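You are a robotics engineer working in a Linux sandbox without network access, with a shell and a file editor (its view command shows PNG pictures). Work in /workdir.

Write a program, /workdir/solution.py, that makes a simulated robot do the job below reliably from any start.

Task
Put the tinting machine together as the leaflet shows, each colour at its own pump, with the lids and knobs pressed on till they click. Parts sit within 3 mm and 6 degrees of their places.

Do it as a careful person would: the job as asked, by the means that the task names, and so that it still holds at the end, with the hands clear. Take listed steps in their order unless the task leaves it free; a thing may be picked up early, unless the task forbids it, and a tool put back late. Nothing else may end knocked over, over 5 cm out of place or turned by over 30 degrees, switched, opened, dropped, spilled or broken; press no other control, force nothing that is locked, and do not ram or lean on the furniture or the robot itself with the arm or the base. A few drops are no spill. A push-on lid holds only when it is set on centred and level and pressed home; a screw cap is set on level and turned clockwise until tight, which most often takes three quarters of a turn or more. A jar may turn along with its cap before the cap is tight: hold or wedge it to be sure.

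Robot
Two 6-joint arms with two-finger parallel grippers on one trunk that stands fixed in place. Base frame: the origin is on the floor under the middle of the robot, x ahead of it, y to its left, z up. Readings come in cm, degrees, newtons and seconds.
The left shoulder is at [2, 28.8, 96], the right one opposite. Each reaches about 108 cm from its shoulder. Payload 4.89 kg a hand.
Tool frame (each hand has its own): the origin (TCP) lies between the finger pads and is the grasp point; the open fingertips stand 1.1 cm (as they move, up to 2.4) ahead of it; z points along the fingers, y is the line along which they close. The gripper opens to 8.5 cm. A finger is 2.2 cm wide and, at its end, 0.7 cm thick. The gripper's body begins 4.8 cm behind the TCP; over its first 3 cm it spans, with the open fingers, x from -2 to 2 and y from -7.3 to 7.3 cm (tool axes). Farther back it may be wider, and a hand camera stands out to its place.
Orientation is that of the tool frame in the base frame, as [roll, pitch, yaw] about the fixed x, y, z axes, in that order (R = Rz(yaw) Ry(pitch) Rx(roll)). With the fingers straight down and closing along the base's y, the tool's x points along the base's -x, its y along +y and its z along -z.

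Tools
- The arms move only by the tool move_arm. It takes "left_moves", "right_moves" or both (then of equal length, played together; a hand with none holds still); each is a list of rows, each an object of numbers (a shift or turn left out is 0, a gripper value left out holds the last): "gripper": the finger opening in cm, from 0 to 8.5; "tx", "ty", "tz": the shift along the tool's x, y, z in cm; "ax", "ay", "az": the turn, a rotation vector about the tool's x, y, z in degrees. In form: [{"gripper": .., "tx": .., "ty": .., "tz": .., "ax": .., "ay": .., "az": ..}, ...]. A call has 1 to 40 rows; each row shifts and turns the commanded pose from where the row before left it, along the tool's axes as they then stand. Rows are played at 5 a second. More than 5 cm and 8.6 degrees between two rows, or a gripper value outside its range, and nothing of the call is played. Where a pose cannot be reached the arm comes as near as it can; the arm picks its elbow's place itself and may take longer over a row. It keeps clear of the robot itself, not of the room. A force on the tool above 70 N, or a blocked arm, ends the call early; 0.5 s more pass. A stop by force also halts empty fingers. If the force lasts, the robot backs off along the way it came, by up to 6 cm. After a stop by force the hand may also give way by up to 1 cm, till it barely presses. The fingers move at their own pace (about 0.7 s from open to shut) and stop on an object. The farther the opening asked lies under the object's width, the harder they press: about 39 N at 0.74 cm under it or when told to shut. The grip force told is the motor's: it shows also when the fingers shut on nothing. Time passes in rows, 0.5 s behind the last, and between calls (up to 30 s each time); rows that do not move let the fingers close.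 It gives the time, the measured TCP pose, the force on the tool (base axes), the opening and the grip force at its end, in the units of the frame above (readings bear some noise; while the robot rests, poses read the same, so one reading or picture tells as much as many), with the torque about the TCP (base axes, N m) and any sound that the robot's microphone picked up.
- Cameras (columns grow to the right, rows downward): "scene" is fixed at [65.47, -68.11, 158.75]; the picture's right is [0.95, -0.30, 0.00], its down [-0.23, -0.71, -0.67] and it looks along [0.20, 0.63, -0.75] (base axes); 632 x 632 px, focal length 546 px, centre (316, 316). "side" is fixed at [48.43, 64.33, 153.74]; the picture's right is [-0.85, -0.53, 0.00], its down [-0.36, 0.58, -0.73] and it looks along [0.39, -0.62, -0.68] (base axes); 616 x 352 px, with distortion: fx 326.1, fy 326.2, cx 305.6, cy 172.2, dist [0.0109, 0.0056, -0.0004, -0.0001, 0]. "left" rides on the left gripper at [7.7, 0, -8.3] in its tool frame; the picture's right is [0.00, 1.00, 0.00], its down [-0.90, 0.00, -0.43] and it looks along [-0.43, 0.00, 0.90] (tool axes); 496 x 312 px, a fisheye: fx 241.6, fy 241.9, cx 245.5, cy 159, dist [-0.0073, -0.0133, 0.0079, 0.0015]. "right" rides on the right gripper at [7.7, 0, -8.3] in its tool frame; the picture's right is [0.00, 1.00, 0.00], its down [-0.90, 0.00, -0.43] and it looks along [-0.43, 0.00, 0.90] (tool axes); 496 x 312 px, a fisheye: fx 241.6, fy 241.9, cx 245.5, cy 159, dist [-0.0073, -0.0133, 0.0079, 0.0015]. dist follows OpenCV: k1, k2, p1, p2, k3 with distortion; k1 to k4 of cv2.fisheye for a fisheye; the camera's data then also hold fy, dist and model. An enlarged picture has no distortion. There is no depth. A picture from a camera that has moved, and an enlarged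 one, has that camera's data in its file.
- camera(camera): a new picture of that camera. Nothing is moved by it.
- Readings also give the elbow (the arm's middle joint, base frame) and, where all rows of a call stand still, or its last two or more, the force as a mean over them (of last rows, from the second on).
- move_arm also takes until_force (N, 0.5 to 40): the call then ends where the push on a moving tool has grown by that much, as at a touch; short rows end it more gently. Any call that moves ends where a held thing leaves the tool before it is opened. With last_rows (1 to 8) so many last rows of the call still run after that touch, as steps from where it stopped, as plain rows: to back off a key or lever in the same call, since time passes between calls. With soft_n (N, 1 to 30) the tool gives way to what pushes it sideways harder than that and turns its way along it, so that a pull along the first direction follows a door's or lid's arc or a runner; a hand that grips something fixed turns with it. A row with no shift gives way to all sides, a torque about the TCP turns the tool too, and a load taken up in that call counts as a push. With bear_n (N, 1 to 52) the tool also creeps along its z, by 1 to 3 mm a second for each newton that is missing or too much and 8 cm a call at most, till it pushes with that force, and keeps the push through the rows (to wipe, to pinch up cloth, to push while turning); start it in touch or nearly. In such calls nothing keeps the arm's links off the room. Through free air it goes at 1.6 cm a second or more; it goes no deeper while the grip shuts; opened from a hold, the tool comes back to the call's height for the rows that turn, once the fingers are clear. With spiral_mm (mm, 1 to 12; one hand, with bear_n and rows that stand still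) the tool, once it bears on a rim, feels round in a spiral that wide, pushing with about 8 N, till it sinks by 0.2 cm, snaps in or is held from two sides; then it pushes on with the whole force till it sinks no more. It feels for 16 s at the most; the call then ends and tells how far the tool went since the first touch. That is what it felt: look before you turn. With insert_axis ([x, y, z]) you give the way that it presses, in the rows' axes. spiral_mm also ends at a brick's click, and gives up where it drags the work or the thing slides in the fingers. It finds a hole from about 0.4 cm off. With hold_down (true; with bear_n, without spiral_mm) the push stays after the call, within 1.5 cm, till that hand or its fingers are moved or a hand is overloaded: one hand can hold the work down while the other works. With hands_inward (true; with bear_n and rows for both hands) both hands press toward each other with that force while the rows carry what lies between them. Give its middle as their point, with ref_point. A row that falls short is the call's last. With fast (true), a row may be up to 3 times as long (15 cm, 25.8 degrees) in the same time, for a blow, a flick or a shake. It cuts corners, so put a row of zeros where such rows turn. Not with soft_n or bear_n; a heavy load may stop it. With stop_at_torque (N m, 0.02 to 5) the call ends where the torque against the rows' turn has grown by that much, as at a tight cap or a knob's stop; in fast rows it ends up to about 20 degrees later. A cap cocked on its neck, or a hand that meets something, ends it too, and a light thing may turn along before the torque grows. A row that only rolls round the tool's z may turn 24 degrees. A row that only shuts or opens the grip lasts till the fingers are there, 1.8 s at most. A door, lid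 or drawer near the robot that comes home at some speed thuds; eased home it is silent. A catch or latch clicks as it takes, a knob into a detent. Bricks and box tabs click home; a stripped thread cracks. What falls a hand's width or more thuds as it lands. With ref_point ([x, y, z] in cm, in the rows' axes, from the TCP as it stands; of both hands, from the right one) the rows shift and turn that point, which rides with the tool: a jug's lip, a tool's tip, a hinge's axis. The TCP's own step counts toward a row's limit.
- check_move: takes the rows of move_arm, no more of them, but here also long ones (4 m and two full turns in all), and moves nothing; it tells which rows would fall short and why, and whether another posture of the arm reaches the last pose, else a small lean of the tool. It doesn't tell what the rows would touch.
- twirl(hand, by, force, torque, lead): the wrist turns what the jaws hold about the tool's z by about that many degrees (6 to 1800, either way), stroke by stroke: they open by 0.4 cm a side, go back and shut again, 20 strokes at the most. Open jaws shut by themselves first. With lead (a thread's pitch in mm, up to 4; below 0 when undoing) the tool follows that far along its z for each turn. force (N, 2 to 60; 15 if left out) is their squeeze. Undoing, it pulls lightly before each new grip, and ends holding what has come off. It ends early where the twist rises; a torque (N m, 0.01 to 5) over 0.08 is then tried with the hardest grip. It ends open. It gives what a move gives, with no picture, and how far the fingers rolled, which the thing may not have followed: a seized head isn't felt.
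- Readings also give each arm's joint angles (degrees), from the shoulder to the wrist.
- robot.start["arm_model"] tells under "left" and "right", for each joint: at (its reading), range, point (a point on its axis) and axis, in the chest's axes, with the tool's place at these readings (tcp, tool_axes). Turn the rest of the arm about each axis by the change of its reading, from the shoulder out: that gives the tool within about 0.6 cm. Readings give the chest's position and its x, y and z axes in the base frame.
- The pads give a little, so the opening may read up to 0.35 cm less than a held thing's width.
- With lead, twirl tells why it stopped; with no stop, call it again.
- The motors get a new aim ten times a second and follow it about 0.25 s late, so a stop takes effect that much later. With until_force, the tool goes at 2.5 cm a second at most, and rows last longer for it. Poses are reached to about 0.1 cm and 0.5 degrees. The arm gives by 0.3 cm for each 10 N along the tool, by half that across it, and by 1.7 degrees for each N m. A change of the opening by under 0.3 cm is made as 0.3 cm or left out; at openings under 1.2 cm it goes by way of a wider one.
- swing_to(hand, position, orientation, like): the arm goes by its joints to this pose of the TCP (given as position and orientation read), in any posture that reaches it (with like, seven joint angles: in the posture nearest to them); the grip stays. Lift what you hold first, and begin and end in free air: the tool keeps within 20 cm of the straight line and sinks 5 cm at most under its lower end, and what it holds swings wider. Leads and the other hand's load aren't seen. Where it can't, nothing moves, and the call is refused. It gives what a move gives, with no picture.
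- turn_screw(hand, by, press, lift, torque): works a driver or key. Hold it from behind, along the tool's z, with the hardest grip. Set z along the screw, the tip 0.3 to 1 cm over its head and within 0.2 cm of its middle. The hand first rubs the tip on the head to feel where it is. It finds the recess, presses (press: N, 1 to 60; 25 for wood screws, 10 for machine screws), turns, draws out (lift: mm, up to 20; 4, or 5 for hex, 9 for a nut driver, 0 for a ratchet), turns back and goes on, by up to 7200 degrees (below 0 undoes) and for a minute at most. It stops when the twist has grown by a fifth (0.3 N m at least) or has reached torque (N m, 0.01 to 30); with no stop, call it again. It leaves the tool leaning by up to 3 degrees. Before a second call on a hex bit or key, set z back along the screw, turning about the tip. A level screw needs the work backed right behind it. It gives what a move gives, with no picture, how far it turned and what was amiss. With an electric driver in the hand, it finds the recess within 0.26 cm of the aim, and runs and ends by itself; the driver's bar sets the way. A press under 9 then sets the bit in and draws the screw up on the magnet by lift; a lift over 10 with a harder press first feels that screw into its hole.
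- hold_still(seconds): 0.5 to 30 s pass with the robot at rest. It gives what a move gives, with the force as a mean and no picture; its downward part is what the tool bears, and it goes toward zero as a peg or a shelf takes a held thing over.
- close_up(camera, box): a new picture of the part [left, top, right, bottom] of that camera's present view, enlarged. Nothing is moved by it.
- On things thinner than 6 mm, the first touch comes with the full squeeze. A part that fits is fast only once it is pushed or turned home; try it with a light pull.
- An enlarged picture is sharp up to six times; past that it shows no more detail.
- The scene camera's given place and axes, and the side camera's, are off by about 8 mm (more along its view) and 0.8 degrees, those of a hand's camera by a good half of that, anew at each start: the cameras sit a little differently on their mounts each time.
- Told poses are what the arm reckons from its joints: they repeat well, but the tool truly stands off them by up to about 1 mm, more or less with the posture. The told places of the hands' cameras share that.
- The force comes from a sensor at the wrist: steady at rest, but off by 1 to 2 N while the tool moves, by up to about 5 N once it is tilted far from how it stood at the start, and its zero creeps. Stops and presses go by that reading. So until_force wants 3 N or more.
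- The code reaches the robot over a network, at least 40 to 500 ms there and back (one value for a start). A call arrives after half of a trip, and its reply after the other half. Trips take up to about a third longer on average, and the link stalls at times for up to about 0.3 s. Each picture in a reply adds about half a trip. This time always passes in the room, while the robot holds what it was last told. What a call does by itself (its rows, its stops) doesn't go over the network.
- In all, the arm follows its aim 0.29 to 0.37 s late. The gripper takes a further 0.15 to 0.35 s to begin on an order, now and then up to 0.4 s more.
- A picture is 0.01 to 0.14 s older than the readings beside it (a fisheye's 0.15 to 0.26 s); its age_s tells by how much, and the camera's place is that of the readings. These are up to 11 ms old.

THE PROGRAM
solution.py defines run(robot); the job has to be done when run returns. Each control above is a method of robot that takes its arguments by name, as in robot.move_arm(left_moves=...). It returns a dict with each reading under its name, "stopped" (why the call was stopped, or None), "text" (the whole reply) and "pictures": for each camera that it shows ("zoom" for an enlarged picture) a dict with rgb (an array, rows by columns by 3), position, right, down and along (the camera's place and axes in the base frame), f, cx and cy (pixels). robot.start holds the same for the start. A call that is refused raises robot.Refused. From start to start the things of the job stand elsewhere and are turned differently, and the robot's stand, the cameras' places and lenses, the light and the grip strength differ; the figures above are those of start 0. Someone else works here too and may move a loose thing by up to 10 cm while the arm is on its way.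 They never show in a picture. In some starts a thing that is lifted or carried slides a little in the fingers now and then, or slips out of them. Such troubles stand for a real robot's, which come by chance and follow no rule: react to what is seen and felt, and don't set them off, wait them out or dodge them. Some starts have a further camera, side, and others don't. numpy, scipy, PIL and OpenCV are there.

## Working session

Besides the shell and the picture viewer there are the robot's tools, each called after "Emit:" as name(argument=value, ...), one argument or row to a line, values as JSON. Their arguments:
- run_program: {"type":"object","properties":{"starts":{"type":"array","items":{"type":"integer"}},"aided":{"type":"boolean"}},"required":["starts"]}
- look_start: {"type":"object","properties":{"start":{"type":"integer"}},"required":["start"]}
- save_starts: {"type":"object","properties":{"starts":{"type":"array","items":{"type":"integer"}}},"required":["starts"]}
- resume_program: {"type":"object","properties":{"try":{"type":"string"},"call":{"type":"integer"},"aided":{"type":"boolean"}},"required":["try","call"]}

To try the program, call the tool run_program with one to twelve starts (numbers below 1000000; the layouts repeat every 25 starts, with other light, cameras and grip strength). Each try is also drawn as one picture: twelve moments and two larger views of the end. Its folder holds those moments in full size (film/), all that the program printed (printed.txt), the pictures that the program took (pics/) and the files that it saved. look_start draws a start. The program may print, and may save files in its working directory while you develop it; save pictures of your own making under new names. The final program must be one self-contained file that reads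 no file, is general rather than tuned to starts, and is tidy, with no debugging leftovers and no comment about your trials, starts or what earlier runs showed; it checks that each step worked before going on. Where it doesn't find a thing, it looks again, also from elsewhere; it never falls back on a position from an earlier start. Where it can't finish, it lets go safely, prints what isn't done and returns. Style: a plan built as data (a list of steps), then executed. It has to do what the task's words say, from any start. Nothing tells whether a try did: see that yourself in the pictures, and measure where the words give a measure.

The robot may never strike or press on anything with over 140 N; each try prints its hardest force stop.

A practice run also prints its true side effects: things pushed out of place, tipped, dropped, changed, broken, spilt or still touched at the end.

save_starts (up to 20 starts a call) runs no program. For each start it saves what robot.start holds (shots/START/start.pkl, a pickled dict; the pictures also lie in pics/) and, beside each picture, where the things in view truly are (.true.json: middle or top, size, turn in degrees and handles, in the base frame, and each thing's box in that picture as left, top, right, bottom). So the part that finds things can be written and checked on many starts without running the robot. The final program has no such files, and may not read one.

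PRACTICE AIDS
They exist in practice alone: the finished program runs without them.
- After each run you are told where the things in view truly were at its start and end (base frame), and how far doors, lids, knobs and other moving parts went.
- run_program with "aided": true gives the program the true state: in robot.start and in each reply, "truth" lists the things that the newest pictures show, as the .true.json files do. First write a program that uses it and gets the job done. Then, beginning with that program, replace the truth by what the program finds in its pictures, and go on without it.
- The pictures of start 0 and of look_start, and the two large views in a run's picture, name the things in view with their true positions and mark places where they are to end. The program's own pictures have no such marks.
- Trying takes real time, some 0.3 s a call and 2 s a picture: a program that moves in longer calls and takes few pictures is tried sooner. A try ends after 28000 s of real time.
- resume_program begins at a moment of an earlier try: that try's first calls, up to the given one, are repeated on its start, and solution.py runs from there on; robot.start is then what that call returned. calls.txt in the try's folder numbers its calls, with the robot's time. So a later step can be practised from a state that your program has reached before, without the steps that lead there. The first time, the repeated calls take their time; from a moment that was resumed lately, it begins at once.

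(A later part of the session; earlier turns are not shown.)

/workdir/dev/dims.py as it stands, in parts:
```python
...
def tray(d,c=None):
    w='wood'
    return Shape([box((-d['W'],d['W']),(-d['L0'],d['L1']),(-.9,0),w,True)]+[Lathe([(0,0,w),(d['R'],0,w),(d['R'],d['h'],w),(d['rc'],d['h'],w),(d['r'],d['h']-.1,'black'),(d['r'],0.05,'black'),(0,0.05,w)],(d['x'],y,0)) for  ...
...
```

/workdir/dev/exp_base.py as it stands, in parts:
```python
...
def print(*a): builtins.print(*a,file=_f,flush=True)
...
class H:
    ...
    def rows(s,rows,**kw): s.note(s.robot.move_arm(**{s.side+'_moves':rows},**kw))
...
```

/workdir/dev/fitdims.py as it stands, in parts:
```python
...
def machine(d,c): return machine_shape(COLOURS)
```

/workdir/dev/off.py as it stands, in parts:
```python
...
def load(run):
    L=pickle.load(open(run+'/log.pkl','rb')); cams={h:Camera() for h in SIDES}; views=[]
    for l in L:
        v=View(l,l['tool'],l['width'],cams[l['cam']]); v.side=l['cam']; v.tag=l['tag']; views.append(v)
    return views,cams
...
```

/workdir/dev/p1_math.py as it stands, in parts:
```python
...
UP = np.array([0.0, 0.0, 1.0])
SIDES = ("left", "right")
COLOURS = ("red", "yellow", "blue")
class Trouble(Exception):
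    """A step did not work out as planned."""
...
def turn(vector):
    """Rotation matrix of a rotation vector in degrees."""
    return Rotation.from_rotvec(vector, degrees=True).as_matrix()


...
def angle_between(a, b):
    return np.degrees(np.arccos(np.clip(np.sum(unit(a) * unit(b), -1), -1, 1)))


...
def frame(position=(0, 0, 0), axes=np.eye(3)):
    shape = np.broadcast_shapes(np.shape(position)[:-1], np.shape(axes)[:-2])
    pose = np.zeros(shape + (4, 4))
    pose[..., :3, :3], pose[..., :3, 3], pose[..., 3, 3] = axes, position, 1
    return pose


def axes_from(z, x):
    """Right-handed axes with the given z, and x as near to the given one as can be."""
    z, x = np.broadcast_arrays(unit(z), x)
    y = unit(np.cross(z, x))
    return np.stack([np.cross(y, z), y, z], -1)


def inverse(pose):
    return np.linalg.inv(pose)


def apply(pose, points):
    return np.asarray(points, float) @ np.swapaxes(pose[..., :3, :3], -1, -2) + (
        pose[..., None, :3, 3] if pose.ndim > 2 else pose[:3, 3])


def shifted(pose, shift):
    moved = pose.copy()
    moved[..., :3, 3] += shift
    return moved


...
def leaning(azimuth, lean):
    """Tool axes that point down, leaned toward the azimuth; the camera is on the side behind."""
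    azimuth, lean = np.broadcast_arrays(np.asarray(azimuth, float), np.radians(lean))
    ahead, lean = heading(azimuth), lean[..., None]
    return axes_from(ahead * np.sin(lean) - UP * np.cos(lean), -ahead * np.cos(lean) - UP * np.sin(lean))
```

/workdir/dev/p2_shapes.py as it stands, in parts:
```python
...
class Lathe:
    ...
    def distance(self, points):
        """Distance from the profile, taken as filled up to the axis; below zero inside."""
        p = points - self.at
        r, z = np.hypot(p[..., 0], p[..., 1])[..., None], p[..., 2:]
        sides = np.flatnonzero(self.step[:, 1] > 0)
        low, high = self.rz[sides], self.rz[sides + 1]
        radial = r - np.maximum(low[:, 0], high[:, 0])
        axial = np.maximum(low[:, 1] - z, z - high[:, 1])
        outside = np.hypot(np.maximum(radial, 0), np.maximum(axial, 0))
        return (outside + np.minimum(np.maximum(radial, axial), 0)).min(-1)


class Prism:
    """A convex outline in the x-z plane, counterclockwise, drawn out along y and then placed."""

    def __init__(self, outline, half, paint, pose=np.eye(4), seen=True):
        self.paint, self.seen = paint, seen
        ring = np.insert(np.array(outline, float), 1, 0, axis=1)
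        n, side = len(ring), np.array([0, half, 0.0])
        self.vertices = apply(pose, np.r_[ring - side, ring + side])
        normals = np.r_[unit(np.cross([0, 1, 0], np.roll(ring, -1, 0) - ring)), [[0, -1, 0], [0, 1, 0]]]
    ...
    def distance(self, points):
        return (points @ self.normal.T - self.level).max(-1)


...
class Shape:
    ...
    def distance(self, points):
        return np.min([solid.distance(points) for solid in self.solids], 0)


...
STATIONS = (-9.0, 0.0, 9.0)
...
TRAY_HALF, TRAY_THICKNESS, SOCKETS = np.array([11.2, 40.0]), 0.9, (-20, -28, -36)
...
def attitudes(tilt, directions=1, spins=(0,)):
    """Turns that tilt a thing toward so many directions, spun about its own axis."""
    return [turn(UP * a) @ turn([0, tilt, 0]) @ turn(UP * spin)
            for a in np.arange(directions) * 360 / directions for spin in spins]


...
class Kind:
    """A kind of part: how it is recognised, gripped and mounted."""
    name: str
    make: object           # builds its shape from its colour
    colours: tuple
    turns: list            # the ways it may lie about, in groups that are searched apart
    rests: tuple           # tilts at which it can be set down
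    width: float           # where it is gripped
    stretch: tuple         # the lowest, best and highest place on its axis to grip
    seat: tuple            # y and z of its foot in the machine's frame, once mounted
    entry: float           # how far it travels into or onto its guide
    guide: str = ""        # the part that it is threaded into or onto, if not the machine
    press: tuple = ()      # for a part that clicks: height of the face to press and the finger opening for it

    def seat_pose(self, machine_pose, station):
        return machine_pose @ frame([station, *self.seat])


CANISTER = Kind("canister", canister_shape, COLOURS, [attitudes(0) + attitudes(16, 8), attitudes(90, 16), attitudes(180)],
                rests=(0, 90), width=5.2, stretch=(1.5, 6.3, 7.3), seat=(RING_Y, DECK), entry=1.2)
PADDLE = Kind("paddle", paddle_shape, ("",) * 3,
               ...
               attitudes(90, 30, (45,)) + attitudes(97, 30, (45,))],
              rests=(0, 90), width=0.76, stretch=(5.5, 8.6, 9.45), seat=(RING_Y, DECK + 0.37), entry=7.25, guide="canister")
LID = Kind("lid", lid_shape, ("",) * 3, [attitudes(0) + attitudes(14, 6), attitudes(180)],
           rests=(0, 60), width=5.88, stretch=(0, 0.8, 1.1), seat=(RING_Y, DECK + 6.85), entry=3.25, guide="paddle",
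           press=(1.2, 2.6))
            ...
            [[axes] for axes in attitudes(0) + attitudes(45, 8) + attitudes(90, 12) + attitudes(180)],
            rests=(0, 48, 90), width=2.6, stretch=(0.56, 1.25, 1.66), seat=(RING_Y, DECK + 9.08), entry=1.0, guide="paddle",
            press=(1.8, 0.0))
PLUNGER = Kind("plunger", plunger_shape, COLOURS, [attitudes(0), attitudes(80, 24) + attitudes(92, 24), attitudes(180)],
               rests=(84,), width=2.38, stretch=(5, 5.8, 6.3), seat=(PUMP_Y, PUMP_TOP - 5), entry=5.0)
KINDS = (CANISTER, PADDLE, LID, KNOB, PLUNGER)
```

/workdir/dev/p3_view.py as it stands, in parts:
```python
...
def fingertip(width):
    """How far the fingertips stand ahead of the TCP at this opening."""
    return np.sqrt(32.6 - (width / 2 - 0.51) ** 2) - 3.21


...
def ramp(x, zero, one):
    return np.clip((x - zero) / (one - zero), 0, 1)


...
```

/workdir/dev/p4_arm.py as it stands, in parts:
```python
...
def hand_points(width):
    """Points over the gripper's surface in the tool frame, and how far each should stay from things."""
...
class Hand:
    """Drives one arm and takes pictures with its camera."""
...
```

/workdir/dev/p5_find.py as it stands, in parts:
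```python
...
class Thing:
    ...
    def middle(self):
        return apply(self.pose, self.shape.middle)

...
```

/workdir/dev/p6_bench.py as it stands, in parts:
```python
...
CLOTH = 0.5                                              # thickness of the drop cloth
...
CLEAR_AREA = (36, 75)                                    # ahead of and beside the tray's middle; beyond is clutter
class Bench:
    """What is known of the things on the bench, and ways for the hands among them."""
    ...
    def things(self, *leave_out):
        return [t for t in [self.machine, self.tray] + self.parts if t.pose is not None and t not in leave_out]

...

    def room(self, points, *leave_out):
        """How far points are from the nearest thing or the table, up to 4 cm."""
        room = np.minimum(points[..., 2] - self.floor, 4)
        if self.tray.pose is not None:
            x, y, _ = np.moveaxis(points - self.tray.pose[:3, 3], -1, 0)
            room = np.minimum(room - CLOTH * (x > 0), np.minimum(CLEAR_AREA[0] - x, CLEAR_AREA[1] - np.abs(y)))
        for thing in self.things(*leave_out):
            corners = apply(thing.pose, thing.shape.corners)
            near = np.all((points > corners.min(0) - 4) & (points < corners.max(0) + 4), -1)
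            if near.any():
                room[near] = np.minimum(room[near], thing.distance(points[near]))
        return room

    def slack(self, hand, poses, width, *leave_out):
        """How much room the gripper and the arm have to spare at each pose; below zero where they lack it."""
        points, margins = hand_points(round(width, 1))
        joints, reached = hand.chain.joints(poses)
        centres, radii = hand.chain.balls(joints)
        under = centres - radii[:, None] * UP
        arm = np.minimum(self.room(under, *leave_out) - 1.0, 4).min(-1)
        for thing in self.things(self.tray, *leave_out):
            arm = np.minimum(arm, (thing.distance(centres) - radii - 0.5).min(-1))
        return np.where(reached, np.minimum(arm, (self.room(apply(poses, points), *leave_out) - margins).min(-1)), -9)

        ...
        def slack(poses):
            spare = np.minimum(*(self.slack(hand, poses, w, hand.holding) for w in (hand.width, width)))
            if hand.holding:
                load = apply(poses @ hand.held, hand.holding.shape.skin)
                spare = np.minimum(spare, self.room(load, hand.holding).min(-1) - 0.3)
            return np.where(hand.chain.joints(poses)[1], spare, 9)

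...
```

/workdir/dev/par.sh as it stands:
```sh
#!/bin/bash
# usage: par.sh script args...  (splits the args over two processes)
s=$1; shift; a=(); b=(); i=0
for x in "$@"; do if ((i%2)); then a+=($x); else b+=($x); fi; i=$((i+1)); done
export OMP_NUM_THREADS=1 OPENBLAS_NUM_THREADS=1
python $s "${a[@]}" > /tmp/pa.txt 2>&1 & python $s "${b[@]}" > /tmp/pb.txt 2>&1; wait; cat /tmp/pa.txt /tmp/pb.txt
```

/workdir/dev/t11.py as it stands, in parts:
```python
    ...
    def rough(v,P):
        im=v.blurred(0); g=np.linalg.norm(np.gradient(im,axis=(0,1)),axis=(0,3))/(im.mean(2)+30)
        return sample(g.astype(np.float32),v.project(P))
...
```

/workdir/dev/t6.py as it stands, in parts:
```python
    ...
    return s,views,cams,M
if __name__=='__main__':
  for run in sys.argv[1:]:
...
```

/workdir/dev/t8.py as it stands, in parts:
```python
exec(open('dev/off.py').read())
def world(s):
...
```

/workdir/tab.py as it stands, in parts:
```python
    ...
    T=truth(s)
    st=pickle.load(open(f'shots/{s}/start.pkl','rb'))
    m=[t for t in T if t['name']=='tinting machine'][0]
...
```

```bash
cd /workdir; cat > dev/p7_plan.py <<'E'


# ------------------------------------------------------------------ choosing grasps

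HOVER = 6.0     # how far behind a grasp the hand stops to look
PLAY = 1.6      # how much wider than a part the fingers open
ABOVE = 3.0     # how high over its place a held part is looked at
REGRASP = 5.0   # the cost of setting a part down and gripping it anew
SPINS = frame(axes=turn(np.outer(np.arange(0, 360, 10), UP)))


def backed(pose, distance):
    return shifted(pose, -distance * pose[..., :3, 2])


@functools.cache
def grasps(kind):
    """Poses of the tool in a part's frame that hold it well and leave it in view, and the cost of each."""
    shape, tip, (low, best, high) = kind.make(kind.colours[0]), fingertip(kind.width), kind.stretch
    stretch = np.outer(np.linspace(low, high, 60), UP)
    points, margins = hand_points(round(kind.width + PLAY, 1))
    poses, costs = [], []
    for lean, aside, depth in itertools.product(
            [*range(-160, -69, 10), *range(-10, 161, 10)], (-0.5, 0, 0.5), np.arange(0.1, 2.1, 0.16)):
        axes = leaning(0, lean)
        pose = frame(best * UP - axes @ [aside, 0, tip - depth], axes)
        x, _, z = apply(inverse(pose), stretch).T
        contact = (high - low) * np.mean((np.abs(x) < 0.9) & (z < tip - 0.2))
        hand = apply(SPINS[:9:4] @ pose, points)
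        if contact > 0.3 and np.all(shape.distance(hand) > 1.5 * margins):
            poses.append(pose)
            costs.append(1.2 * max(min(high - low, 2) / contact - 1, 0) + 0.5 * abs(aside) + np.exp(2 - 4 * depth))
    return np.array(poses), np.array(costs)


class Site:
    """The ways in which one hand can take or leave a part at one pose, with each of some grasps."""

    def __init__(self, bench, hand, part, pose, holds, rise=2.0, care=1.0, tight=0.0):
        self.bench, self.hand, self.part, self.rise, self.tight = bench, hand, part, rise, tight
        self.widths = part.kind.width + PLAY, part.kind.width
        pose = frame(pose[:3, 3], axes_from(pose[:3, 2], UP + [0.01, 0, 0]))
        self.tools = pose @ SPINS @ holds[:, None]
        lean = angle_between(self.tools[..., :3, 2], -UP)
        tools = self.tools[lean < 95]
        joints, reached = hand.chain.joints(np.stack([tools, shifted(tools, rise * UP)]))
        tips = [(x, y * (self.widths[0] / 2 + 0.7), fingertip(self.widths[0])) for x in (-1.1, 1.1) for y in (-1, 1)]
        reached = reached.all(0)
        reached[reached] = bench.room(apply(tools[reached], tips), part).min(-1) > -tight
        cost = care * (lean[lean < 95] / 38) ** 2 + (tools[:, 2, 1] / 0.35) ** 2 + (joints[0, :, 5] / 150) ** 2
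        self.rough = np.full(lean.shape, np.inf)
        self.rough[lean < 95] = np.where(reached, cost, np.inf)
        self.bound = self.rough.min(1)
        self.best = functools.cache(self._best)

    def _best(self, k):
        """The cost and the tool's pose of the best way with grasp k."""
        spins = np.argsort(self.rough[k])[:min(np.isfinite(self.rough[k]).sum(), 16)]
        tools, bench, (wide, shut) = self.tools[k, spins], self.bench, self.widths
        stops = np.stack([tools, backed(tools, 2), backed(tools, HOVER), shifted(tools, self.rise * UP)])
        ground = np.minimum(*(bench.slack(self.hand, tools, width, self.part) for width in (wide, shut)))
        others = bench.slack(self.hand, stops, wide, self.part, bench.tray).min(0)
        cost = self.rough[k, spins] + 1.5 * np.exp(-ground / 0.25) + 2.5 * np.exp(-others / 0.5)
        cost[np.minimum(ground, others) < -self.tight] = np.inf
        return cost.min(), tools[cost.argmin()]


@dataclass
class Move:
    """Taking a part with one hand and leaving it elsewhere."""
    cost: float = np.inf
    hand: Hand = None
    part: Thing = None
    pick: np.ndarray = None    # the tool's pose
    goal: np.ndarray = None    # the part's pose
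    station: float = None      # None if it is only set down


def cheapest(moves):
    return min(moves, key=lambda move: move.cost, default=Move())


def join(source, target, limit):
    """The best move between two sites of one hand, if one costs less than the limit."""
    holds, costs = grasps(source.part.kind)
    bounds, move = costs + source.bound + target.bound, Move()
    for tried, k in enumerate(np.argsort(bounds)):
        if bounds[k] + 0.02 * tried * np.isfinite(move.cost) >= min(move.cost, limit):
            break
        first, pick = source.best(k)
        second, drop = target.best(k) if np.isfinite(first) else (np.inf, None)
        if costs[k] + first + second < min(move.cost, limit):
            move = Move(costs[k] + first + second, source.hand, source.part, pick, drop @ inverse(holds[k]))
    return move


class Planner:
    def __init__(self, bench, hands):
        self.bench, self.hands = bench, hands

    def site(self, hand, part, pose, **options):
        return Site(self.bench, hand, part, pose, grasps(part.kind)[0], **options)

    def rest_poses(self, part, hand):
        """Poses in which a part can be set down on free spots of the tray near a hand."""
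        bench, shape = self.bench, part.shape
        grid = np.mgrid[-6:6.1:1.5, -35:35.1:1.5, 0:1].reshape(3, -1).T
        spots = apply(bench.tray.pose, grid)
        free = np.min([thing.distance(spots + 1.5 * UP) for thing in bench.things(part, bench.tray)]
                      + [np.linalg.norm(grid - [0, y, 0], axis=1) - 1 for y in SOCKETS], 0)
        spot = spots[np.argmax(np.minimum(free, 9) - 0.06 * np.linalg.norm(spots - hand.chain.base, axis=1))]
        for tilt in part.kind.rests:
            for axes in attitudes(tilt, 8 if tilt else 1, (45,)):
                foot = spot - np.r_[(axes @ shape.middle)[:2], (shape.corners @ axes[2]).min()]
                if bench.room(apply(frame(foot + 2 * UP, axes), shape.skin), part).min() > 0.4:
                    yield frame(foot, axes)

    def next_move(self, wanted):
        """The best way to get one of the pairs (part, station) mounted, or a step toward that."""
        @functools.cache
        def source(hand, part):
            return self.site(hand, part, part.pose)

        @functools.cache
        def seat(hand, part, station):
            return self.site(hand, part, part.kind.seat_pose(self.bench.machine.pose, station),
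                             rise=part.kind.entry + ABOVE, care=1.5)

        best = Move()
        for (part, station), hand in itertools.product(wanted, self.hands):
            move = join(source(hand, part), seat(hand, part, station), best.cost)
            move.station = station
            best = cheapest([best, move])
        for (part, station), near in itertools.product(dict(wanted).items(), self.hands):
            for pose in self.rest_poses(part, near):
                limit = best.cost - REGRASP - 4
                if limit > 2:
                    rests = [self.site(hand, part, pose) for hand in self.hands]
                    first = cheapest(join(source(rest.hand, part), rest, limit) for rest in rests)
                    if first.part:
                        first.cost += REGRASP + cheapest(
                            join(rest, seat(rest.hand, part, station), limit + 4 - first.cost) for rest in rests).cost
                        best = cheapest([best, first])
        if not best.part:
            raise Trouble("no way to grip it")
        return best
E
cat > dev/t15.py <<'E'
exec(open('dev/off.py').read()); exec(compile(open('dev/p7_plan.py').read(),'p7','exec'))
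class R: pass
def setup(s):
    r=R(); r.start=pickle.load(open(f'shots/{s}/start.pkl','rb')); hands=[Hand(r,h) for h in SIDES]; b=Bench(); W=pickle.load(open(f'dev/worlds/{s}.pkl','rb'))
    b.machine.pose=W['machine']; b.tray.pose=W['tray']; b.table=b.floor=W['machine'][2,3]-.9; b.colours=list(COLOURS)
    for p,q in zip(b.parts,W['parts']): p.pose=q
    return b,hands
def go(s):
    b,hands=setup(s); P=Planner(b,hands); out=[]; t0=time.time()
    for kind in KINDS:
        for n in range(8):
            free=[x for x in STATIONS if not any(p.kind is kind and p.station==x for p in b.parts)]
            wanted=[(p,x) for p in b.parts if p.kind is kind and p.station is None for x in free if p.colour in ('',b.colours[STATIONS.index(x)])]
            if not wanted: break
            t=time.time()
            try: m=P.next_move(wanted)
            except Trouble as e: out.append(f'FAIL {kind.name} {[p.middle.round() for p,_ in wanted]}'); break
            p=m.part; held=inverse(m.pick)@p.pose; th=angle_between(held[:3,2],-UP)*np.sign(held[0,2]+1e-6)*-1
            if m.cost>float(os.environ.get('C',7)) or m.station is None: out.append(f"{p.kind.name[:4]}({p.middle[0]:.0f},{p.middle[1]:.0f})t{angle_between(p.pose[:3,2],UP):.0f} {m.hand.side[0]} c{m.cost:.1f} th{th:.0f} lean{angle_between(m.pick[:3,2],-UP):.0f}"+(f' REST t{angle_between(m.goal[:3,2],UP):.0f}' if m.station is None else '')+f' {time.time()-t:.0f}s')
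            p.pose=m.goal; p.station=m.station
    print(s,f'{time.time()-t0:.0f}s',' | '.join(out),flush=True)
if __name__=='__main__':
    for s in sys.argv[1:]: go(int(s))
E
cat > /tmp/a.py <<'E'
exec(open('dev/off.py').read()); exec(open('dev/p7_plan.py').read())
for k in KINDS:
    t=time.time(); g,c=grasps(k); print(k.name,len(g),c.min().round(2),round(time.time()-t,1))
E
python /tmp/a.py; C=0 dev/par.sh dev/t15.py 21 0
```

```text
canister 765 0.0 0.5
paddle 748 0.0 0.8
lid 1040 0.0 0.5
knob 1052 0.0 0.5
plunger 977 0.0 0.9
0 232s cani(87,21)t0 l c0.0 th-0 lean0 1s | cani(87,33)t1 l c0.3 th10 lean9 1s | cani(93,12)t0 l c1.1 th20 lean20 1s | padd(98,-34)t89 r c24.8 th120 lean31 REST t90 16s | padd(86,23)t90 l c8.2 th30 lean60 10s | padd(98,-18)t90 r c25.5 th120 lean32 REST t90 10s | padd(86,23)t90 l c8.2 th30 lean60 10s | padd(95,-12)t91 r c11.4 th30 lean61 4s | lid(76,39)t12 l c2.4 th10 lean2 19s | lid(73,26)t0 l c3.4 th-0 lean0 14s | lid(77,16)t0 r c4.6 th10 lean10 8s | knob(76,-30)t0 r c1.1 th-0 lean0 18s | knob(72,-35)t0 r c1.7 th10 lean10 10s | knob(71,-23)t0 l c1.7 th10 lean10 4s | plun(83,-42)t0 r c2.0 th-0 lean0 58s | plun(72,-15)t0 r c2.1 th-0 lean0 37s | plun(91,-41)t0 r c2.1 th10 lean10 9s
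21 324s cani(75,22)t0 l c0.0 th-0 lean0 3s | cani(79,13)t0 l c0.2 th-0 lean0 1s | cani(84,21)t1 l c0.3 th10 lean11 1s | padd(62,-36)t0 r c1.9 th-0 lean0 39s | padd(80,-26)t0 r c1.9 th-0 lean0 21s | padd(82,-45)t0 r c1.9 th-0 lean0 4s | lid(64,33)t13 l c3.0 th10 lean3 36s | lid(63,19)t0 l c3.4 th-0 lean0 21s | lid(70,11)t0 r c3.6 th-0 lean0 10s | knob(66,-30)t0 r c1.1 th-0 lean0 22s | knob(64,-47)t0 r c1.1 th-0 lean0 11s | knob(70,-39)t0 r c1.6 th-0 lean0 3s | plun(71,-46)t0 r c2.1 th10 lean10 69s | plun(84,-17)t0 r c2.2 th-0 lean0 60s | plun(84,-9)t0 r c2.3 th-10 lean10 22s
```

```bash
cd /workdir; python - <<'E'
s=open('dev/p7_plan.py').read()
old=s[s.index("class Site:"):s.index("@dataclass\nclass Move")]
new='''def tightness(ground, others, tight):
    """The cost of coming this near to the ground and to other things."""
    cost = 1.5 * np.exp(-ground / 0.25) + 2.5 * np.exp(-others / 0.5)
    return np.where(np.minimum(ground, others) < -tight, np.inf, cost)


class Site:
    """The ways in which one hand can take or leave a part at one pose, with each of some grasps."""

    def __init__(self, bench, hand, part, pose, holds, rise=2.0, care=1.0, tight=0.0):
        self.bench, self.hand, self.part, self.rise, self.tight = bench, hand, part, rise, tight
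        self.widths = part.kind.width + PLAY, part.kind.width
        self.tools = frame(pose[:3, 3], axes_from(pose[:3, 2], UP + [0.01, 0, 0])) @ SPINS @ holds[:, None]
        self.posture, self.rough = np.full((2,) + self.tools.shape[:2], np.inf)
        lean = angle_between(self.tools[..., :3, 2], -UP)
        chosen = lean < 95
        tools = self.tools[chosen]
        joints, reached = hand.chain.joints(np.stack([tools, shifted(tools, rise * UP)]))
        self.posture[chosen] = np.where(reached.all(0), care * (lean[chosen] / 38) ** 2 + (tools[:, 2, 1] / 0.35) ** 2
                                        + (joints[0, :, 5] / 150) ** 2, np.inf)
        chosen = self.posture < self.posture.min(1, keepdims=True) + 2
        corners = [(x, y * (width / 2 + out), fingertip(width))
                   for x in (-1.1, 1.1) for y in (-1, 1) for width, out in zip(self.widths, (0.8, 0))]
        tips = apply(self.tools[chosen], corners)
        others = bench.room(tips, part, bench.tray).min(-1) - 0.1
        ground = np.minimum(others, bench.tray.distance(tips).min(-1) - 0.1)
        self.rough[chosen] = self.posture[chosen] + tightness(ground, others, tight)
        self.bound = self.rough.min(1)
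        self.best = functools.cache(self._best)

    def _best(self, k):
        """The cost and the tool's pose of the best way with grasp k."""
        order = np.argsort(np.where(np.isfinite(self.rough[k]), self.rough[k], self.posture[k] + 99))
        bench, (wide, shut), best = self.bench, self.widths, (np.inf, None)
        for spins in np.split(order[np.isfinite(self.posture[k, order])], [3, 10]):
            if len(spins) and best[0] > self.rough[k, spins[0]] + 0.5 or len(spins) and np.isinf(best[0]):
                tools = self.tools[k, spins]
                stops = np.stack([tools, backed(tools, 2), backed(tools, HOVER), shifted(tools, self.rise * UP)])
                ground = np.minimum(*(bench.slack(self.hand, tools, width, self.part) for width in (wide, shut)))
                others = bench.slack(self.hand, stops, wide, self.part, bench.tray).min(0)
                costs = self.posture[k, spins] + tightness(ground, others, self.tight)
                best = min(best, (costs.min(), tools[costs.argmin()]), key=lambda row: row[0])
        return best


'''
s=s.replace(old,new)
s=s.replace("bounds[k] + 0.02 * tried * np.isfinite(move.cost) >= min(move.cost, limit)","bounds[k] + 0.05 * tried >= min(move.cost - 0.2, limit)")
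s=s.replace('''            move = join(source(hand, part), seat(hand, part, station), best.cost)
            move.station = station
            best = cheapest([best, move])
''','''            if best.cost > GOOD and source(hand, part).bound.min() < best.cost:
                move = join(source(hand, part), seat(hand, part, station), best.cost)
                move.station = station
                best = cheapest([best, move])
''')
s=s.replace('''        for (part, station), hand in itertools.product(wanted, self.hands):
''','''        for (part, station), hand in sorted(itertools.product(wanted, self.hands), key=lambda row: (
                np.linalg.norm(row[0][0].middle - row[1].chain.base))):
''')
s=s.replace("REGRASP = 5.0","GOOD = 4.0      # a move that costs less than this is taken at once\nREGRASP = 5.0")
open('dev/p7_plan.py','w').write(s)
E
C=0 python -m cProfile -o /tmp/prof dev/t15.py 0; python -c "
import pstats; pstats.Stats('/tmp/prof').sort_stats('cumtime').print_stats(16)" | tail -22 | cut -c1-120
```

```text
0 38s cani(87,33)t1 l c0.2 th10 lean9 1s | cani(87,21)t0 l c0.2 th-0 lean0 0s | cani(93,12)t0 l c1.1 th20 lean20 0s | padd(98,-34)t89 r c24.8 th120 lean31 REST t90 12s | padd(86,23)t90 l c8.2 th30 lean60 2s | padd(98,-18)t90 r c25.5 th120 lean32 REST t90 10s | padd(86,23)t90 l c8.2 th30 lean60 1s | padd(95,-12)t91 r c11.4 th30 lean61 1s | lid(73,26)t0 l c3.4 th-0 lean0 1s | lid(76,39)t12 l c2.4 th10 lean2 0s | lid(77,16)t0 r c4.6 th10 lean10 1s | knob(72,-35)t0 r c2.3 th10 lean10 1s | knob(71,-23)t0 r c2.1 th10 lean10 0s | knob(76,-30)t0 r c1.1 th-0 lean0 0s | plun(72,-15)t0 r c2.1 th-0 lean0 3s | plun(83,-42)t0 r c2.0 th-0 lean0 2s | plun(91,-41)t0 r c2.2 th-0 lean0 2s
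   Ordered by: cumulative time
   List reduced from 2325 to 16 due to restriction <16>

   ncalls  tottime  percall  cumtime  percall filename:lineno(function)
    419/1    0.007    0.000   38.708   38.708 {built-in method builtins.exec}
        1    0.000    0.000   38.708   38.708 dev/t15.py:1(<module>)
        1    0.002    0.002   38.098   38.098 dev/t15.py:8(go)
       17    0.005    0.000   38.071    2.239 p7:132(next_move)
     4109    4.712    0.001   22.869    0.006 p6_bench:104(room)
      273    0.013    0.000   20.012    0.073 p7:97(join)
      280    0.039    0.000   19.993    0.071 p7:67(_best)
     1548    0.167    0.000   19.885    0.013 p6_bench:117(slack)
      299    0.046    0.000   17.138    0.057 p7:115(site)
    41647    0.163    0.000   16.534    0.000 p2_shapes:176(distance)
    36344    0.047    0.000   15.456    0.000 p5_find:20(distance)
   476908   13.592    0.000   13.592    0.000 {method 'reduce' of 'numpy.ufunc' objects}
      299    0.773    0.003   13.433    0.045 p7:46(__init__)
17448/15805    0.007    0.000   12.120    0.001 {built-in method builtins.min}
      165    0.001    0.000   12.117    0.073 p7:93(cheapest)
    73317    8.292    0.000   11.657    0.000 p2_shapes:89(distance)
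```

```bash
cd /workdir; python - <<'E'
s=open('dev/p2_shapes.py').read()
old=s[s.index('        """Distance from the profile, taken as filled'):s.index("class Prism")]
new='''        """Distance from the profile, taken as filled up to the axis; below zero inside."""
        x, y, z = (points - self.at).T
        sides = np.flatnonzero(self.step[:, 1] > 0)
        (r0, z0), (r1, z1) = self.rz[sides].T[..., None], self.rz[sides + 1].T[..., None]
        radial, axial = np.sqrt(x * x + y * y) - np.maximum(r0, r1), np.maximum(z0 - z, z - z1)
        return np.where((radial > 0) & (axial > 0), np.sqrt(radial ** 2 + axial ** 2), np.maximum(radial, axial)).min(0)


'''
s=s.replace(old,new)
s=s.replace("        return (points @ self.normal.T - self.level).max(-1)","        return (self.normal @ points.T - self.level[:, None]).max(0)")
s=s.replace("        return np.min([solid.distance(points) for solid in self.solids], 0)","        return np.min([solid.distance(points.reshape(-1, 3)) for solid in self.solids], 0).reshape(points.shape[:-1])")
open('dev/p2_shapes.py','w').write(s)
s=open('dev/p6_bench.py').read()
old=s[s.index("    def room("):s.index("    def slack(")]
new='''    def room(self, points, *leave_out):
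        """How far points are from the nearest thing or the table, up to 3 cm."""
        flat = np.ascontiguousarray(points.reshape(-1, 3).T)
        room = flat[2] - self.floor
        if self.tray.pose is not None:
            x, y, _ = flat - self.tray.pose[:3, 3:]
            room = np.min([room - CLOTH * (x > 0), CLEAR_AREA[0] - x, CLEAR_AREA[1] - np.abs(y)], 0)
        for thing in self.things(*leave_out):
            corners = apply(thing.pose, thing.shape.corners)[..., None]
            near = np.all((flat > corners.min(0) - 3) & (flat < corners.max(0) + 3), 0)
            if near.any():
                room[near] = np.minimum(room[near], thing.distance(flat[:, near].T))
        return np.minimum(room, 3).reshape(points.shape[:-1])

'''
s=s.replace(old,new)
old=s[s.index("        under = centres"):s.index("        return np.where(reached")]
new='''        arm = self.room(centres - radii[:, None] * UP, *leave_out).min(-1) - 1
        for thing in self.things(self.tray, *leave_out):
            near = np.linalg.norm(centres - thing.middle, axis=-1).min(-1) < thing.shape.radius + 8
            if near.any():
                arm[near] = np.minimum(arm[near], (thing.distance(centres[near]) - radii - 0.5).min(-1))
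'''
s=s.replace(old,new)
open('dev/p6_bench.py','w').write(s)
E
C=6.5 dev/par.sh dev/t15.py 0 1 2 3 4 5 6 7 9 10 11 12 13 14 15 16 17 18 19 20 21 22 23 24
```

```text
1 6s plun(57,-41)t84 r c8.7 th40 lean44 0s
3 5s plun(70,-31)t94 r c14.0 th70 lean24 2s
5 8s padd(92,1)t87 l c15.6 th110 lean23 REST t90 3s | padd(78,36)t90 l c8.5 th60 lean30 0s | plun(73,-42)t85 r c12.2 th50 lean35 1s
7 3s 
10 22s knob(75,-40)t93 r c7.0 th50 lean43 0s
12 3s padd(98,0)t88 l c15.2 th70 lean34 1s
14 10s padd(73,-56)t91 r c9.5 th70 lean21 0s | padd(84,-57)t89 r c10.9 th70 lean21 0s | plun(105,-19)t85 r c11.0 th50 lean36 5s
16 6s padd(94,-19)t90 r c16.9 th110 lean20 REST t90 2s | padd(83,15)t90 l c8.3 th30 lean60 0s
18 15s padd(89,-57)t90 r c11.3 th70 lean22 1s | knob(81,-50)t91 r c7.1 th50 lean41 0s | plun(97,-9)t0 r c12.5 th20 lean20 11s
20 5s padd(88,-46)t87 r c9.1 th70 lean17 0s
22 6s FAIL paddle [array([100.,  -3.,  82.])] | plun(73,-45)t95 r c9.9 th60 lean35 1s
24 3s padd(93,-19)t86 r c10.0 th70 lean25 0s | lid(72,30)t0 l c6.7 th30 lean30 0s
0 16s padd(98,-34)t89 r c24.8 th120 lean31 REST t90 5s | padd(86,23)t90 l c8.2 th30 lean60 1s | padd(98,-18)t90 r c25.5 th120 lean32 REST t90 4s | padd(86,23)t90 l c8.2 th30 lean60 0s | padd(95,-12)t91 r c11.4 th30 lean61 1s
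2 11s padd(88,-22)t90 r c16.3 th100 lean15 REST t90 8s | padd(76,15)t90 l c8.3 th30 lean60 0s
4 6s plun(82,-8)t89 r c14.4 th90 lean1 REST t84 3s
6 3s 
9 5s FAIL paddle [array([98., -8., 82.])] | plun(93,-15)t80 r c9.4 th-70 lean10 1s
11 2s 
13 8s padd(87,-41)t99 r c18.9 th120 lean21 REST t90 3s | padd(78,26)t90 l c8.6 th60 lean30 0s
15 9s FAIL paddle [array([ 98., -18.,  83.])] | FAIL plunger [array([96., -3., 81.])]
17 3s 
19 8s padd(97,-10)t90 l c30.2 th50 lean53 REST t0 2s | FAIL knob [array([ 76., -47.,  81.])]
21 4s 
23 5s padd(84,-48)t84 r c7.9 th20 lean64 0s
```

```bash
cd /workdir; cat > dev/t16.py <<'E'
src=open('dev/t15.py').read(); exec(src[:src.index('def go')])
for arg in sys.argv[1:]:
    s,x,y=map(int,arg.split(':')); b,hands=setup(s); P=Planner(b,hands)
    p=min(b.parts,key=lambda p:np.hypot(*(p.middle[:2]-[x,y])))
    for q in b.parts:
        if KINDS.index(q.kind)<KINDS.index(p.kind): q.pose=None
    print(arg,p.kind.name,'foot',p.pose[:3,3],'axis',p.pose[:3,2],'low',apply(p.pose,p.shape.corners)[:,2].min().round(2),'table',b.table.round(2),'tray',b.tray.pose[:3,3],[(t.kind.name if t.kind else 'M',t.distance(apply(p.pose,p.shape.skin)).min().round(1)) for t in b.near(p.middle,6,p,b.tray)])
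    H,C=grasps(p.kind); th=np.round(np.degrees(np.arctan2(H[:,0,2],-H[:,2,2])))
    for h in hands:
        S=Site(b,h,p,p.pose,H,tight=1.0); rows=[]
        for t in sorted(set(th)):
            ks=np.flatnonzero(th==t); k=ks[np.argmin(S.bound[ks]+C[ks])]
            if np.isfinite(S.bound[k]):
                c,T=S.best(k)
                if np.isfinite(c): rows.append(f"th{t:.0f} c{c:.0f}+{C[k]:.1f} lean{angle_between(T[:3,2],-UP):.0f} roll{np.degrees(np.arcsin(T[2,1])):.0f} sl{min(b.slack(h,T[None],w,p)[0] for w in S.widths):.2f}")
        print('  ',h.side,' | '.join(rows))
E
python dev/t16.py 22:100:-3 9:98:-8 15:98:-18 15:96:-3 19:97:-10 19:76:-47 0:98:-34 18:97:-9
```

```text
22:100:-3 paddle foot [95.57 -3.51 82.19] axis [0.99 0.15 0.01] low 80.56 table 79.98 tray [81.63 -3.01 80.87] [('M', np.float64(7.0))]
   left th-120 c13+3.4 lean49 roll40 sl-0.19 | th120 c12+3.4 lean49 roll-40 sl-0.19
   right th-130 c14+1.9 lean54 roll-40 sl-0.23 | th130 c19+1.0 lean41 roll10 sl-0.50
9:98:-8 paddle foot [93.58 -6.14 82.17] axis [ 0.92 -0.39  0.  ] low 80.54 table 80.02 tray [80.28  6.67 80.92] [('plunger', np.float64(4.6))]
   left 
   right th-130 c3+1.0 lean40 roll0 sl0.51 | th-120 c3+1.3 lean32 roll-10 sl0.35 | th-110 c5+1.6 lean28 roll-20 sl0.24 | th-100 c7+1.5 lean31 roll-30 sl0.10 | th-90 c9+1.5 lean40 roll-40 sl0.01 | th90 c8+1.5 lean40 roll40 sl0.01 | th100 c6+1.5 lean31 roll30 sl0.10 | th110 c4+1.6 lean28 roll20 sl0.24 | th120 c3+1.3 lean32 roll10 sl0.35 | th130 c2+1.0 lean40 roll-0 sl0.51
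15:98:-18 paddle foot [ 93.   -17.62  82.14] axis [ 0.99 -0.08  0.09] low 80.53 table 80.04 tray [81.67  6.93 80.94] []
   left 
   right th-120 c3+0.4 lean37 roll-10 sl0.76 | th-110 c4+0.5 lean32 roll-20 sl0.57 | th100 c1+0.8 lean18 roll10 sl0.87 | th110 c1+0.3 lean25 roll-0 sl1.01 | th120 c1+0.3 lean35 roll-0 sl0.92 | th130 c5+0.9 lean49 roll-20 sl0.14
15:96:-3 plunger foot [92.85 -3.1  80.79] axis [0.98 0.04 0.18] low 80.19 table 80.04 tray [81.67  6.93 80.94] [('M', np.float64(4.4))]
   left th-120 c4+1.4 lean41 roll-0 sl0.39 | th-110 c4+2.1 lean32 roll10 sl0.22 | th-100 c14+3.0 lean29 roll20 sl-0.36 | th100 c13+3.0 lean29 roll-20 sl-0.36 | th110 c4+2.1 lean32 roll-10 sl0.12
   right th-130 c28+1.3 lean54 roll-20 sl-0.59 | th-120 c5+2.2 lean42 roll-10 sl0.16 | th-110 c3+1.5 lean31 roll-0 sl0.42 | th-100 c5+1.4 lean23 roll-10 sl0.11 | th100 c4+1.4 lean23 roll10 sl0.11 | th110 c2+1.5 lean31 roll0 sl0.42
19:97:-10 paddle foot [ 95.85 -14.49  82.28] axis [0.32 0.95 0.01] low 80.46 table 80.11 tray [81.61 -3.67 81.01] [('M', np.float64(5.8))]
   left th-100 c15+2.3 lean41 roll39 sl-0.33 | th-90 c13+1.5 lean39 roll39 sl-0.25 | th-80 c10+1.9 lean40 roll39 sl-0.08 | th-70 c10+2.7 lean43 roll39 sl-0.06 | th50 c10+5.3 lean53 roll-39 sl-0.05 | th60 c11+3.0 lean48 roll-39 sl-0.11 | th70 c10+2.7 lean43 roll-39 sl-0.06 | th80 c10+1.9 lean40 roll-39 sl-0.08 | th90 c13+1.5 lean39 roll-39 sl-0.25 | th100 c15+2.3 lean41 roll-39 sl-0.33
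   right th-130 c3+1.0 lean41 roll-1 sl0.56 | th-120 c3+1.3 lean32 roll9 sl0.42 | th-110 c3+0.8 lean22 roll9 sl0.44 | th-100 c4+0.9 lean22 roll19 sl0.29 | th-90 c5+1.5 lean29 roll29 sl0.32 | th-80 c10+1.9 lean40 roll39 sl-0.08 | th80 c10+1.9 lean40 roll-39 sl-0.08 | th90 c4+1.5 lean29 roll-29 sl0.32 | th100 c3+0.9 lean22 roll-19 sl0.29 | th110 c2+0.8 lean22 roll-9 sl0.44 | th120 c2+1.3 lean32 roll-9 sl0.42 | th130 c2+1.0 lean41 roll1 sl0.56
19:76:-47 knob foot [ 76.39 -46.98  81.92] axis [ 0.  0. -1.] low 80.12 table 80.11 tray [81.61 -3.67 81.01] []
   left 
   right th-160 c4+3.4 lean20 roll0 sl0.00 | th-150 c5+3.4 lean30 roll0 sl-0.07 | th-140 c6+3.4 lean40 roll0 sl-0.13 | th-130 c12+3.3 lean50 roll0 sl-0.32 | th120 c9+3.3 lean60 roll0 sl-0.20 | th130 c8+3.3 lean50 roll-0 sl-0.17 | th140 c6+3.4 lean40 roll0 sl-0.13 | th150 c5+3.4 lean30 roll0 sl-0.07 | th160 c4+3.4 lean20 roll0 sl0.00
0:98:-34 paddle foot [ 93.1  -33.48  82.92] axis [ 1.   -0.03  0.01] low 81.08 table 80.04 tray [81.65 -3.02 80.94] []
   left 
   right th-130 c6+1.0 lean49 roll30 sl0.50 | th-100 c14+0.9 lean61 roll-60 sl-0.02 | th100 c1+0.6 lean15 roll10 sl0.93 | th110 c1+0.3 lean21 roll-0 sl1.17 | th120 c1+0.3 lean31 roll-0 sl1.06 | th130 c1+0.9 lean41 roll-0 sl1.21
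18:97:-9 plunger foot [96.5  -8.98 80.96] axis [-0. -0.  1.] low 80.96 table 80.06 tray [86.61 -8.   80.97] [('M', np.float64(2.4))]
   left th40 c3+0.0 lean40 roll0 sl0.34 | th50 c13+0.0 lean50 roll0 sl-0.36
   right th20 c0+0.0 lean20 roll0 sl1.71 | th30 c1+0.0 lean30 roll0 sl1.47 | th40 c2+0.0 lean40 roll-0 sl0.79 | th50 c3+0.0 lean50 roll-0 sl0.72 | th60 c6+0.0 lean60 roll-0 sl0.09
```

```bash
cd /workdir; python - <<'E'
s=open('dev/p2_shapes.py').read()
s=s.replace('''    width: float           # where it is gripped
    stretch: tuple         # the lowest, best and highest place on its axis to grip
''','''    grips: tuple           # stretches of its axis to grip: width, then lowest, best and highest place
''')
s=s.replace("width=5.2, stretch=(1.5, 6.3, 7.3)","grips=((5.2, 1.5, 6.3, 7.3),)")
s=s.replace("width=0.76, stretch=(5.5, 8.6, 9.45), seat","grips=((0.76, 5.5, 8.6, 9.45), (3.25, 0.3, 2.2, 4.0)),\n              seat")
s=s.replace("width=5.88, stretch=(0, 0.8, 1.1)","grips=((5.88, 0, 0.55, 1.1),)")
s=s.replace("width=2.6, stretch=(0.56, 1.25, 1.66)","grips=((2.6, 0.56, 1.1, 1.66),)")
s=s.replace("width=2.38, stretch=(5, 5.8, 6.3), seat","grips=((2.38, 5, 5.65, 6.3), (1.28, 0.2, 3.0, 5)), seat")
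open('dev/p2_shapes.py','w').write(s)
s=open('dev/p7_plan.py').read()
old=s[s.index("@functools.cache\ndef grasps"):s.index("def tightness")]
new='''@dataclass
class Grasps:
    poses: np.ndarray     # of the tool, in the part's frame
    widths: np.ndarray
    costs: np.ndarray


@functools.cache
def grasps(kind):
    """The grasps that hold a part well and do not leave the camera looking down its axis."""
    shape, rows = kind.make(kind.colours[0]), []
    for width, low, best, high in kind.grips:
        stretch, tip = np.outer(np.linspace(low, high, 80), UP), fingertip(width)
        points, margins = hand_points(round(width + PLAY, 1))
        for lean, aside, depth in itertools.product(
                [*range(-160, -69, 10), *range(-10, 161, 10)], (-0.5, 0, 0.5),
                (-0.15, 0, 0.15, 0.3, 0.45, 0.6, 0.8, 1.0, 1.3, 1.7)):
            axes = leaning(0, lean)
            pose = frame(best * UP - axes @ [aside, 0, tip - depth], axes)
            x, _, z = apply(inverse(pose), stretch).T
            contact = (high - low) * np.mean(ramp(np.minimum(1.1 - np.abs(x), tip - z), 0, 0.45))
            if contact > 0.25 and np.all(shape.distance(apply(SPINS[:9:4] @ pose, points)) > 1.5 * margins):
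                rows.append((pose, width, 1.2 * max(min(high - low, 1.8) / contact - 1, 0) + 0.5 * abs(aside)))
    return Grasps(*map(np.array, zip(*rows)))


'''
s=s.replace(old,new)
s=s.replace('''        self.widths = part.kind.width + PLAY, part.kind.width
''','''        self.widths = holds.widths
''').replace("@ SPINS @ holds[:, None]","@ SPINS @ holds.poses[:, None]")
old=s[s.index("        corners = [(x, y *"):s.index("        others = bench.room(tips")]
new='''        shut = holds.widths[np.nonzero(chosen)[0]]
        corners = [np.c_[np.full_like(width, x), y * (width / 2 + out), fingertip(width)]
                   for x in (-1.1, 1.1) for y in (-1, 1) for width, out in ((shut + PLAY, 0.8), (shut, 0))]
        tips = apply(self.tools[chosen], np.stack(corners, 1))
'''
s=s.replace(old,new)
s=s.replace("bench, (wide, shut), best = self.bench, self.widths, (np.inf, None)","bench, shut, wide, best = self.bench, self.widths[k], self.widths[k] + PLAY, (np.inf, None)")
s=s.replace('''    holds, costs = grasps(source.part.kind)
    bounds, move = costs + source.bound + target.bound, Move()''','''    holds = grasps(source.part.kind)
    bounds, move = holds.costs + source.bound + target.bound, Move()''')
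s=s.replace('''        if costs[k] + first + second < min(move.cost, limit):
            move = Move(costs[k] + first + second, source.hand, source.part, pick, drop @ inverse(holds[k]))''','''        cost = holds.costs[k] + first + second
        if cost < min(move.cost, limit):
            move = Move(cost, source.hand, source.part, pick, holds.widths[k], drop @ inverse(holds.poses[k]))''')
s=s.replace("    goal: np.ndarray = None","    width: float = None\n    goal: np.ndarray = None").replace("grasps(part.kind)[0], **options","grasps(part.kind), **options")
old=s[s.index("    def rest_poses"):s.index("    def next_move")]
new='''    def rest_poses(self, part, hand):
        """Poses in which a part can be set down, on the freest spots within a hand's easy reach."""
        bench, shape = self.bench, part.shape
        grid = np.r_[np.mgrid[-6:6.1:1.5, -35:35.1:1.25, 0:1].reshape(3, -1).T,
                     [(x, y, -TRAY_THICKNESS) for x in (-3, 0, 3) for y in (-48, 48)]]
        spots = apply(bench.tray.pose, grid)
        free = np.min([thing.distance(spots + 2 * UP) for thing in bench.things(part, bench.tray)]
                      + [np.linalg.norm(grid - [0, y, 0], axis=1) - 1 for y in SOCKETS], 0)
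        merit = np.minimum(free, 7) + grid[:, 2] - 0.05 * np.abs(grid[:, 0]) - 0.5 * np.maximum(
            np.linalg.norm((spots - hand.chain.base)[:, :2], axis=1) - 82, 0)
        for _ in range(2):
            spot = spots[np.argmax(merit)]
            merit[np.linalg.norm(spots - spot, axis=1) < 9] = -np.inf
            for tilt in part.kind.rests:
                for axes in attitudes(tilt, 8 if tilt else 1, (45,)):
                    pose = frame(spot - np.r_[(axes @ shape.middle)[:2], (shape.corners @ axes[2]).min()], axes)
                    if bench.room(apply(pose, shape.skin) + UP, part).min() > 0.45:
                        yield pose

'''
s=s.replace(old,new)
open('dev/p7_plan.py','w').write(s)
E
C=6.5 dev/par.sh dev/t15.py 0 1 2 3 4 5 6 7 9 10 11 12 13 14 15 16 17 18 19 20 21 22 23 24
```

```text
1 5s plun(57,-41)t84 r c8.2 th40 lean44 0s
3 7s plun(70,-31)t94 r c11.5 th70 lean24 3s
5 13s padd(92,1)t87 l c12.8 th90 lean10 REST t90 10s | padd(75,36)t90 l c7.0 th50 lean40 0s | plun(73,-42)t85 r c10.1 th50 lean35 0s
7 3s 
10 18s knob(75,-40)t93 r c6.5 th50 lean43 0s
12 4s padd(98,0)t88 l c12.7 th50 lean47 2s
14 9s padd(73,-56)t91 r c8.2 th70 lean21 1s | padd(84,-57)t89 r c9.2 th70 lean21 0s | plun(105,-19)t85 r c10.1 th50 lean36 3s
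16 8s padd(94,-19)t90 r c13.0 th90 lean0 REST t90 5s | padd(83,-41)t90 r c7.3 th30 lean60 0s
18 6s padd(89,-57)t90 r c9.5 th70 lean22 0s | knob(81,-50)t91 r c6.6 th50 lean41 0s | plun(97,-9)t0 r c7.9 th20 lean20 3s
20 4s padd(88,-46)t87 r c8.7 th60 lean29 0s
22 20s padd(100,-3)t90 l c19.0 th-110 lean28 REST t90 15s | padd(85,31)t90 l c7.0 th40 lean50 0s | plun(73,-45)t95 r c9.5 th60 lean35 1s
24 3s padd(93,-19)t86 r c8.9 th70 lean25 0s
0 29s padd(98,-34)t89 r c14.4 th110 lean23 REST t90 14s | padd(83,24)t90 l c7.7 th70 lean20 1s | padd(98,-18)t90 r c15.1 th110 lean20 REST t90 9s | padd(88,-34)t90 r c7.8 th50 lean40 1s | padd(95,-12)t91 r c9.2 th40 lean51 0s
2 21s padd(88,-22)t90 r c12.9 th90 lean1 REST t90 18s | padd(73,16)t90 l c6.7 th40 lean50 0s
4 8s plun(82,-8)t89 r c12.9 th90 lean1 REST t84 5s
6 3s 
9 23s padd(98,-8)t90 r c16.4 th-100 lean14 REST t90 19s | padd(80,-41)t90 r c8.0 th40 lean50 0s | plun(93,-15)t80 r c8.6 th-70 lean10 2s
11 3s 
13 11s padd(87,-41)t99 r c12.7 th100 lean1 REST t90 5s | padd(76,25)t90 l c7.0 th50 lean40 0s
15 24s padd(98,-18)t85 r c14.1 th90 lean5 REST t90 8s | padd(88,-17)t90 r c7.8 th40 lean50 0s | plun(96,-3)t79 r c16.9 th-100 lean23 REST t84 14s
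17 3s 
19 17s padd(97,-10)t90 r c16.3 th110 lean22 REST t90 10s | padd(88,-36)t90 r c8.3 th60 lean30 0s | knob(76,-47)t180 r c20.4 th130 lean50 REST t90 4s
21 3s 
23 3s padd(84,-48)t84 r c6.5 th30 lean54 0s
```

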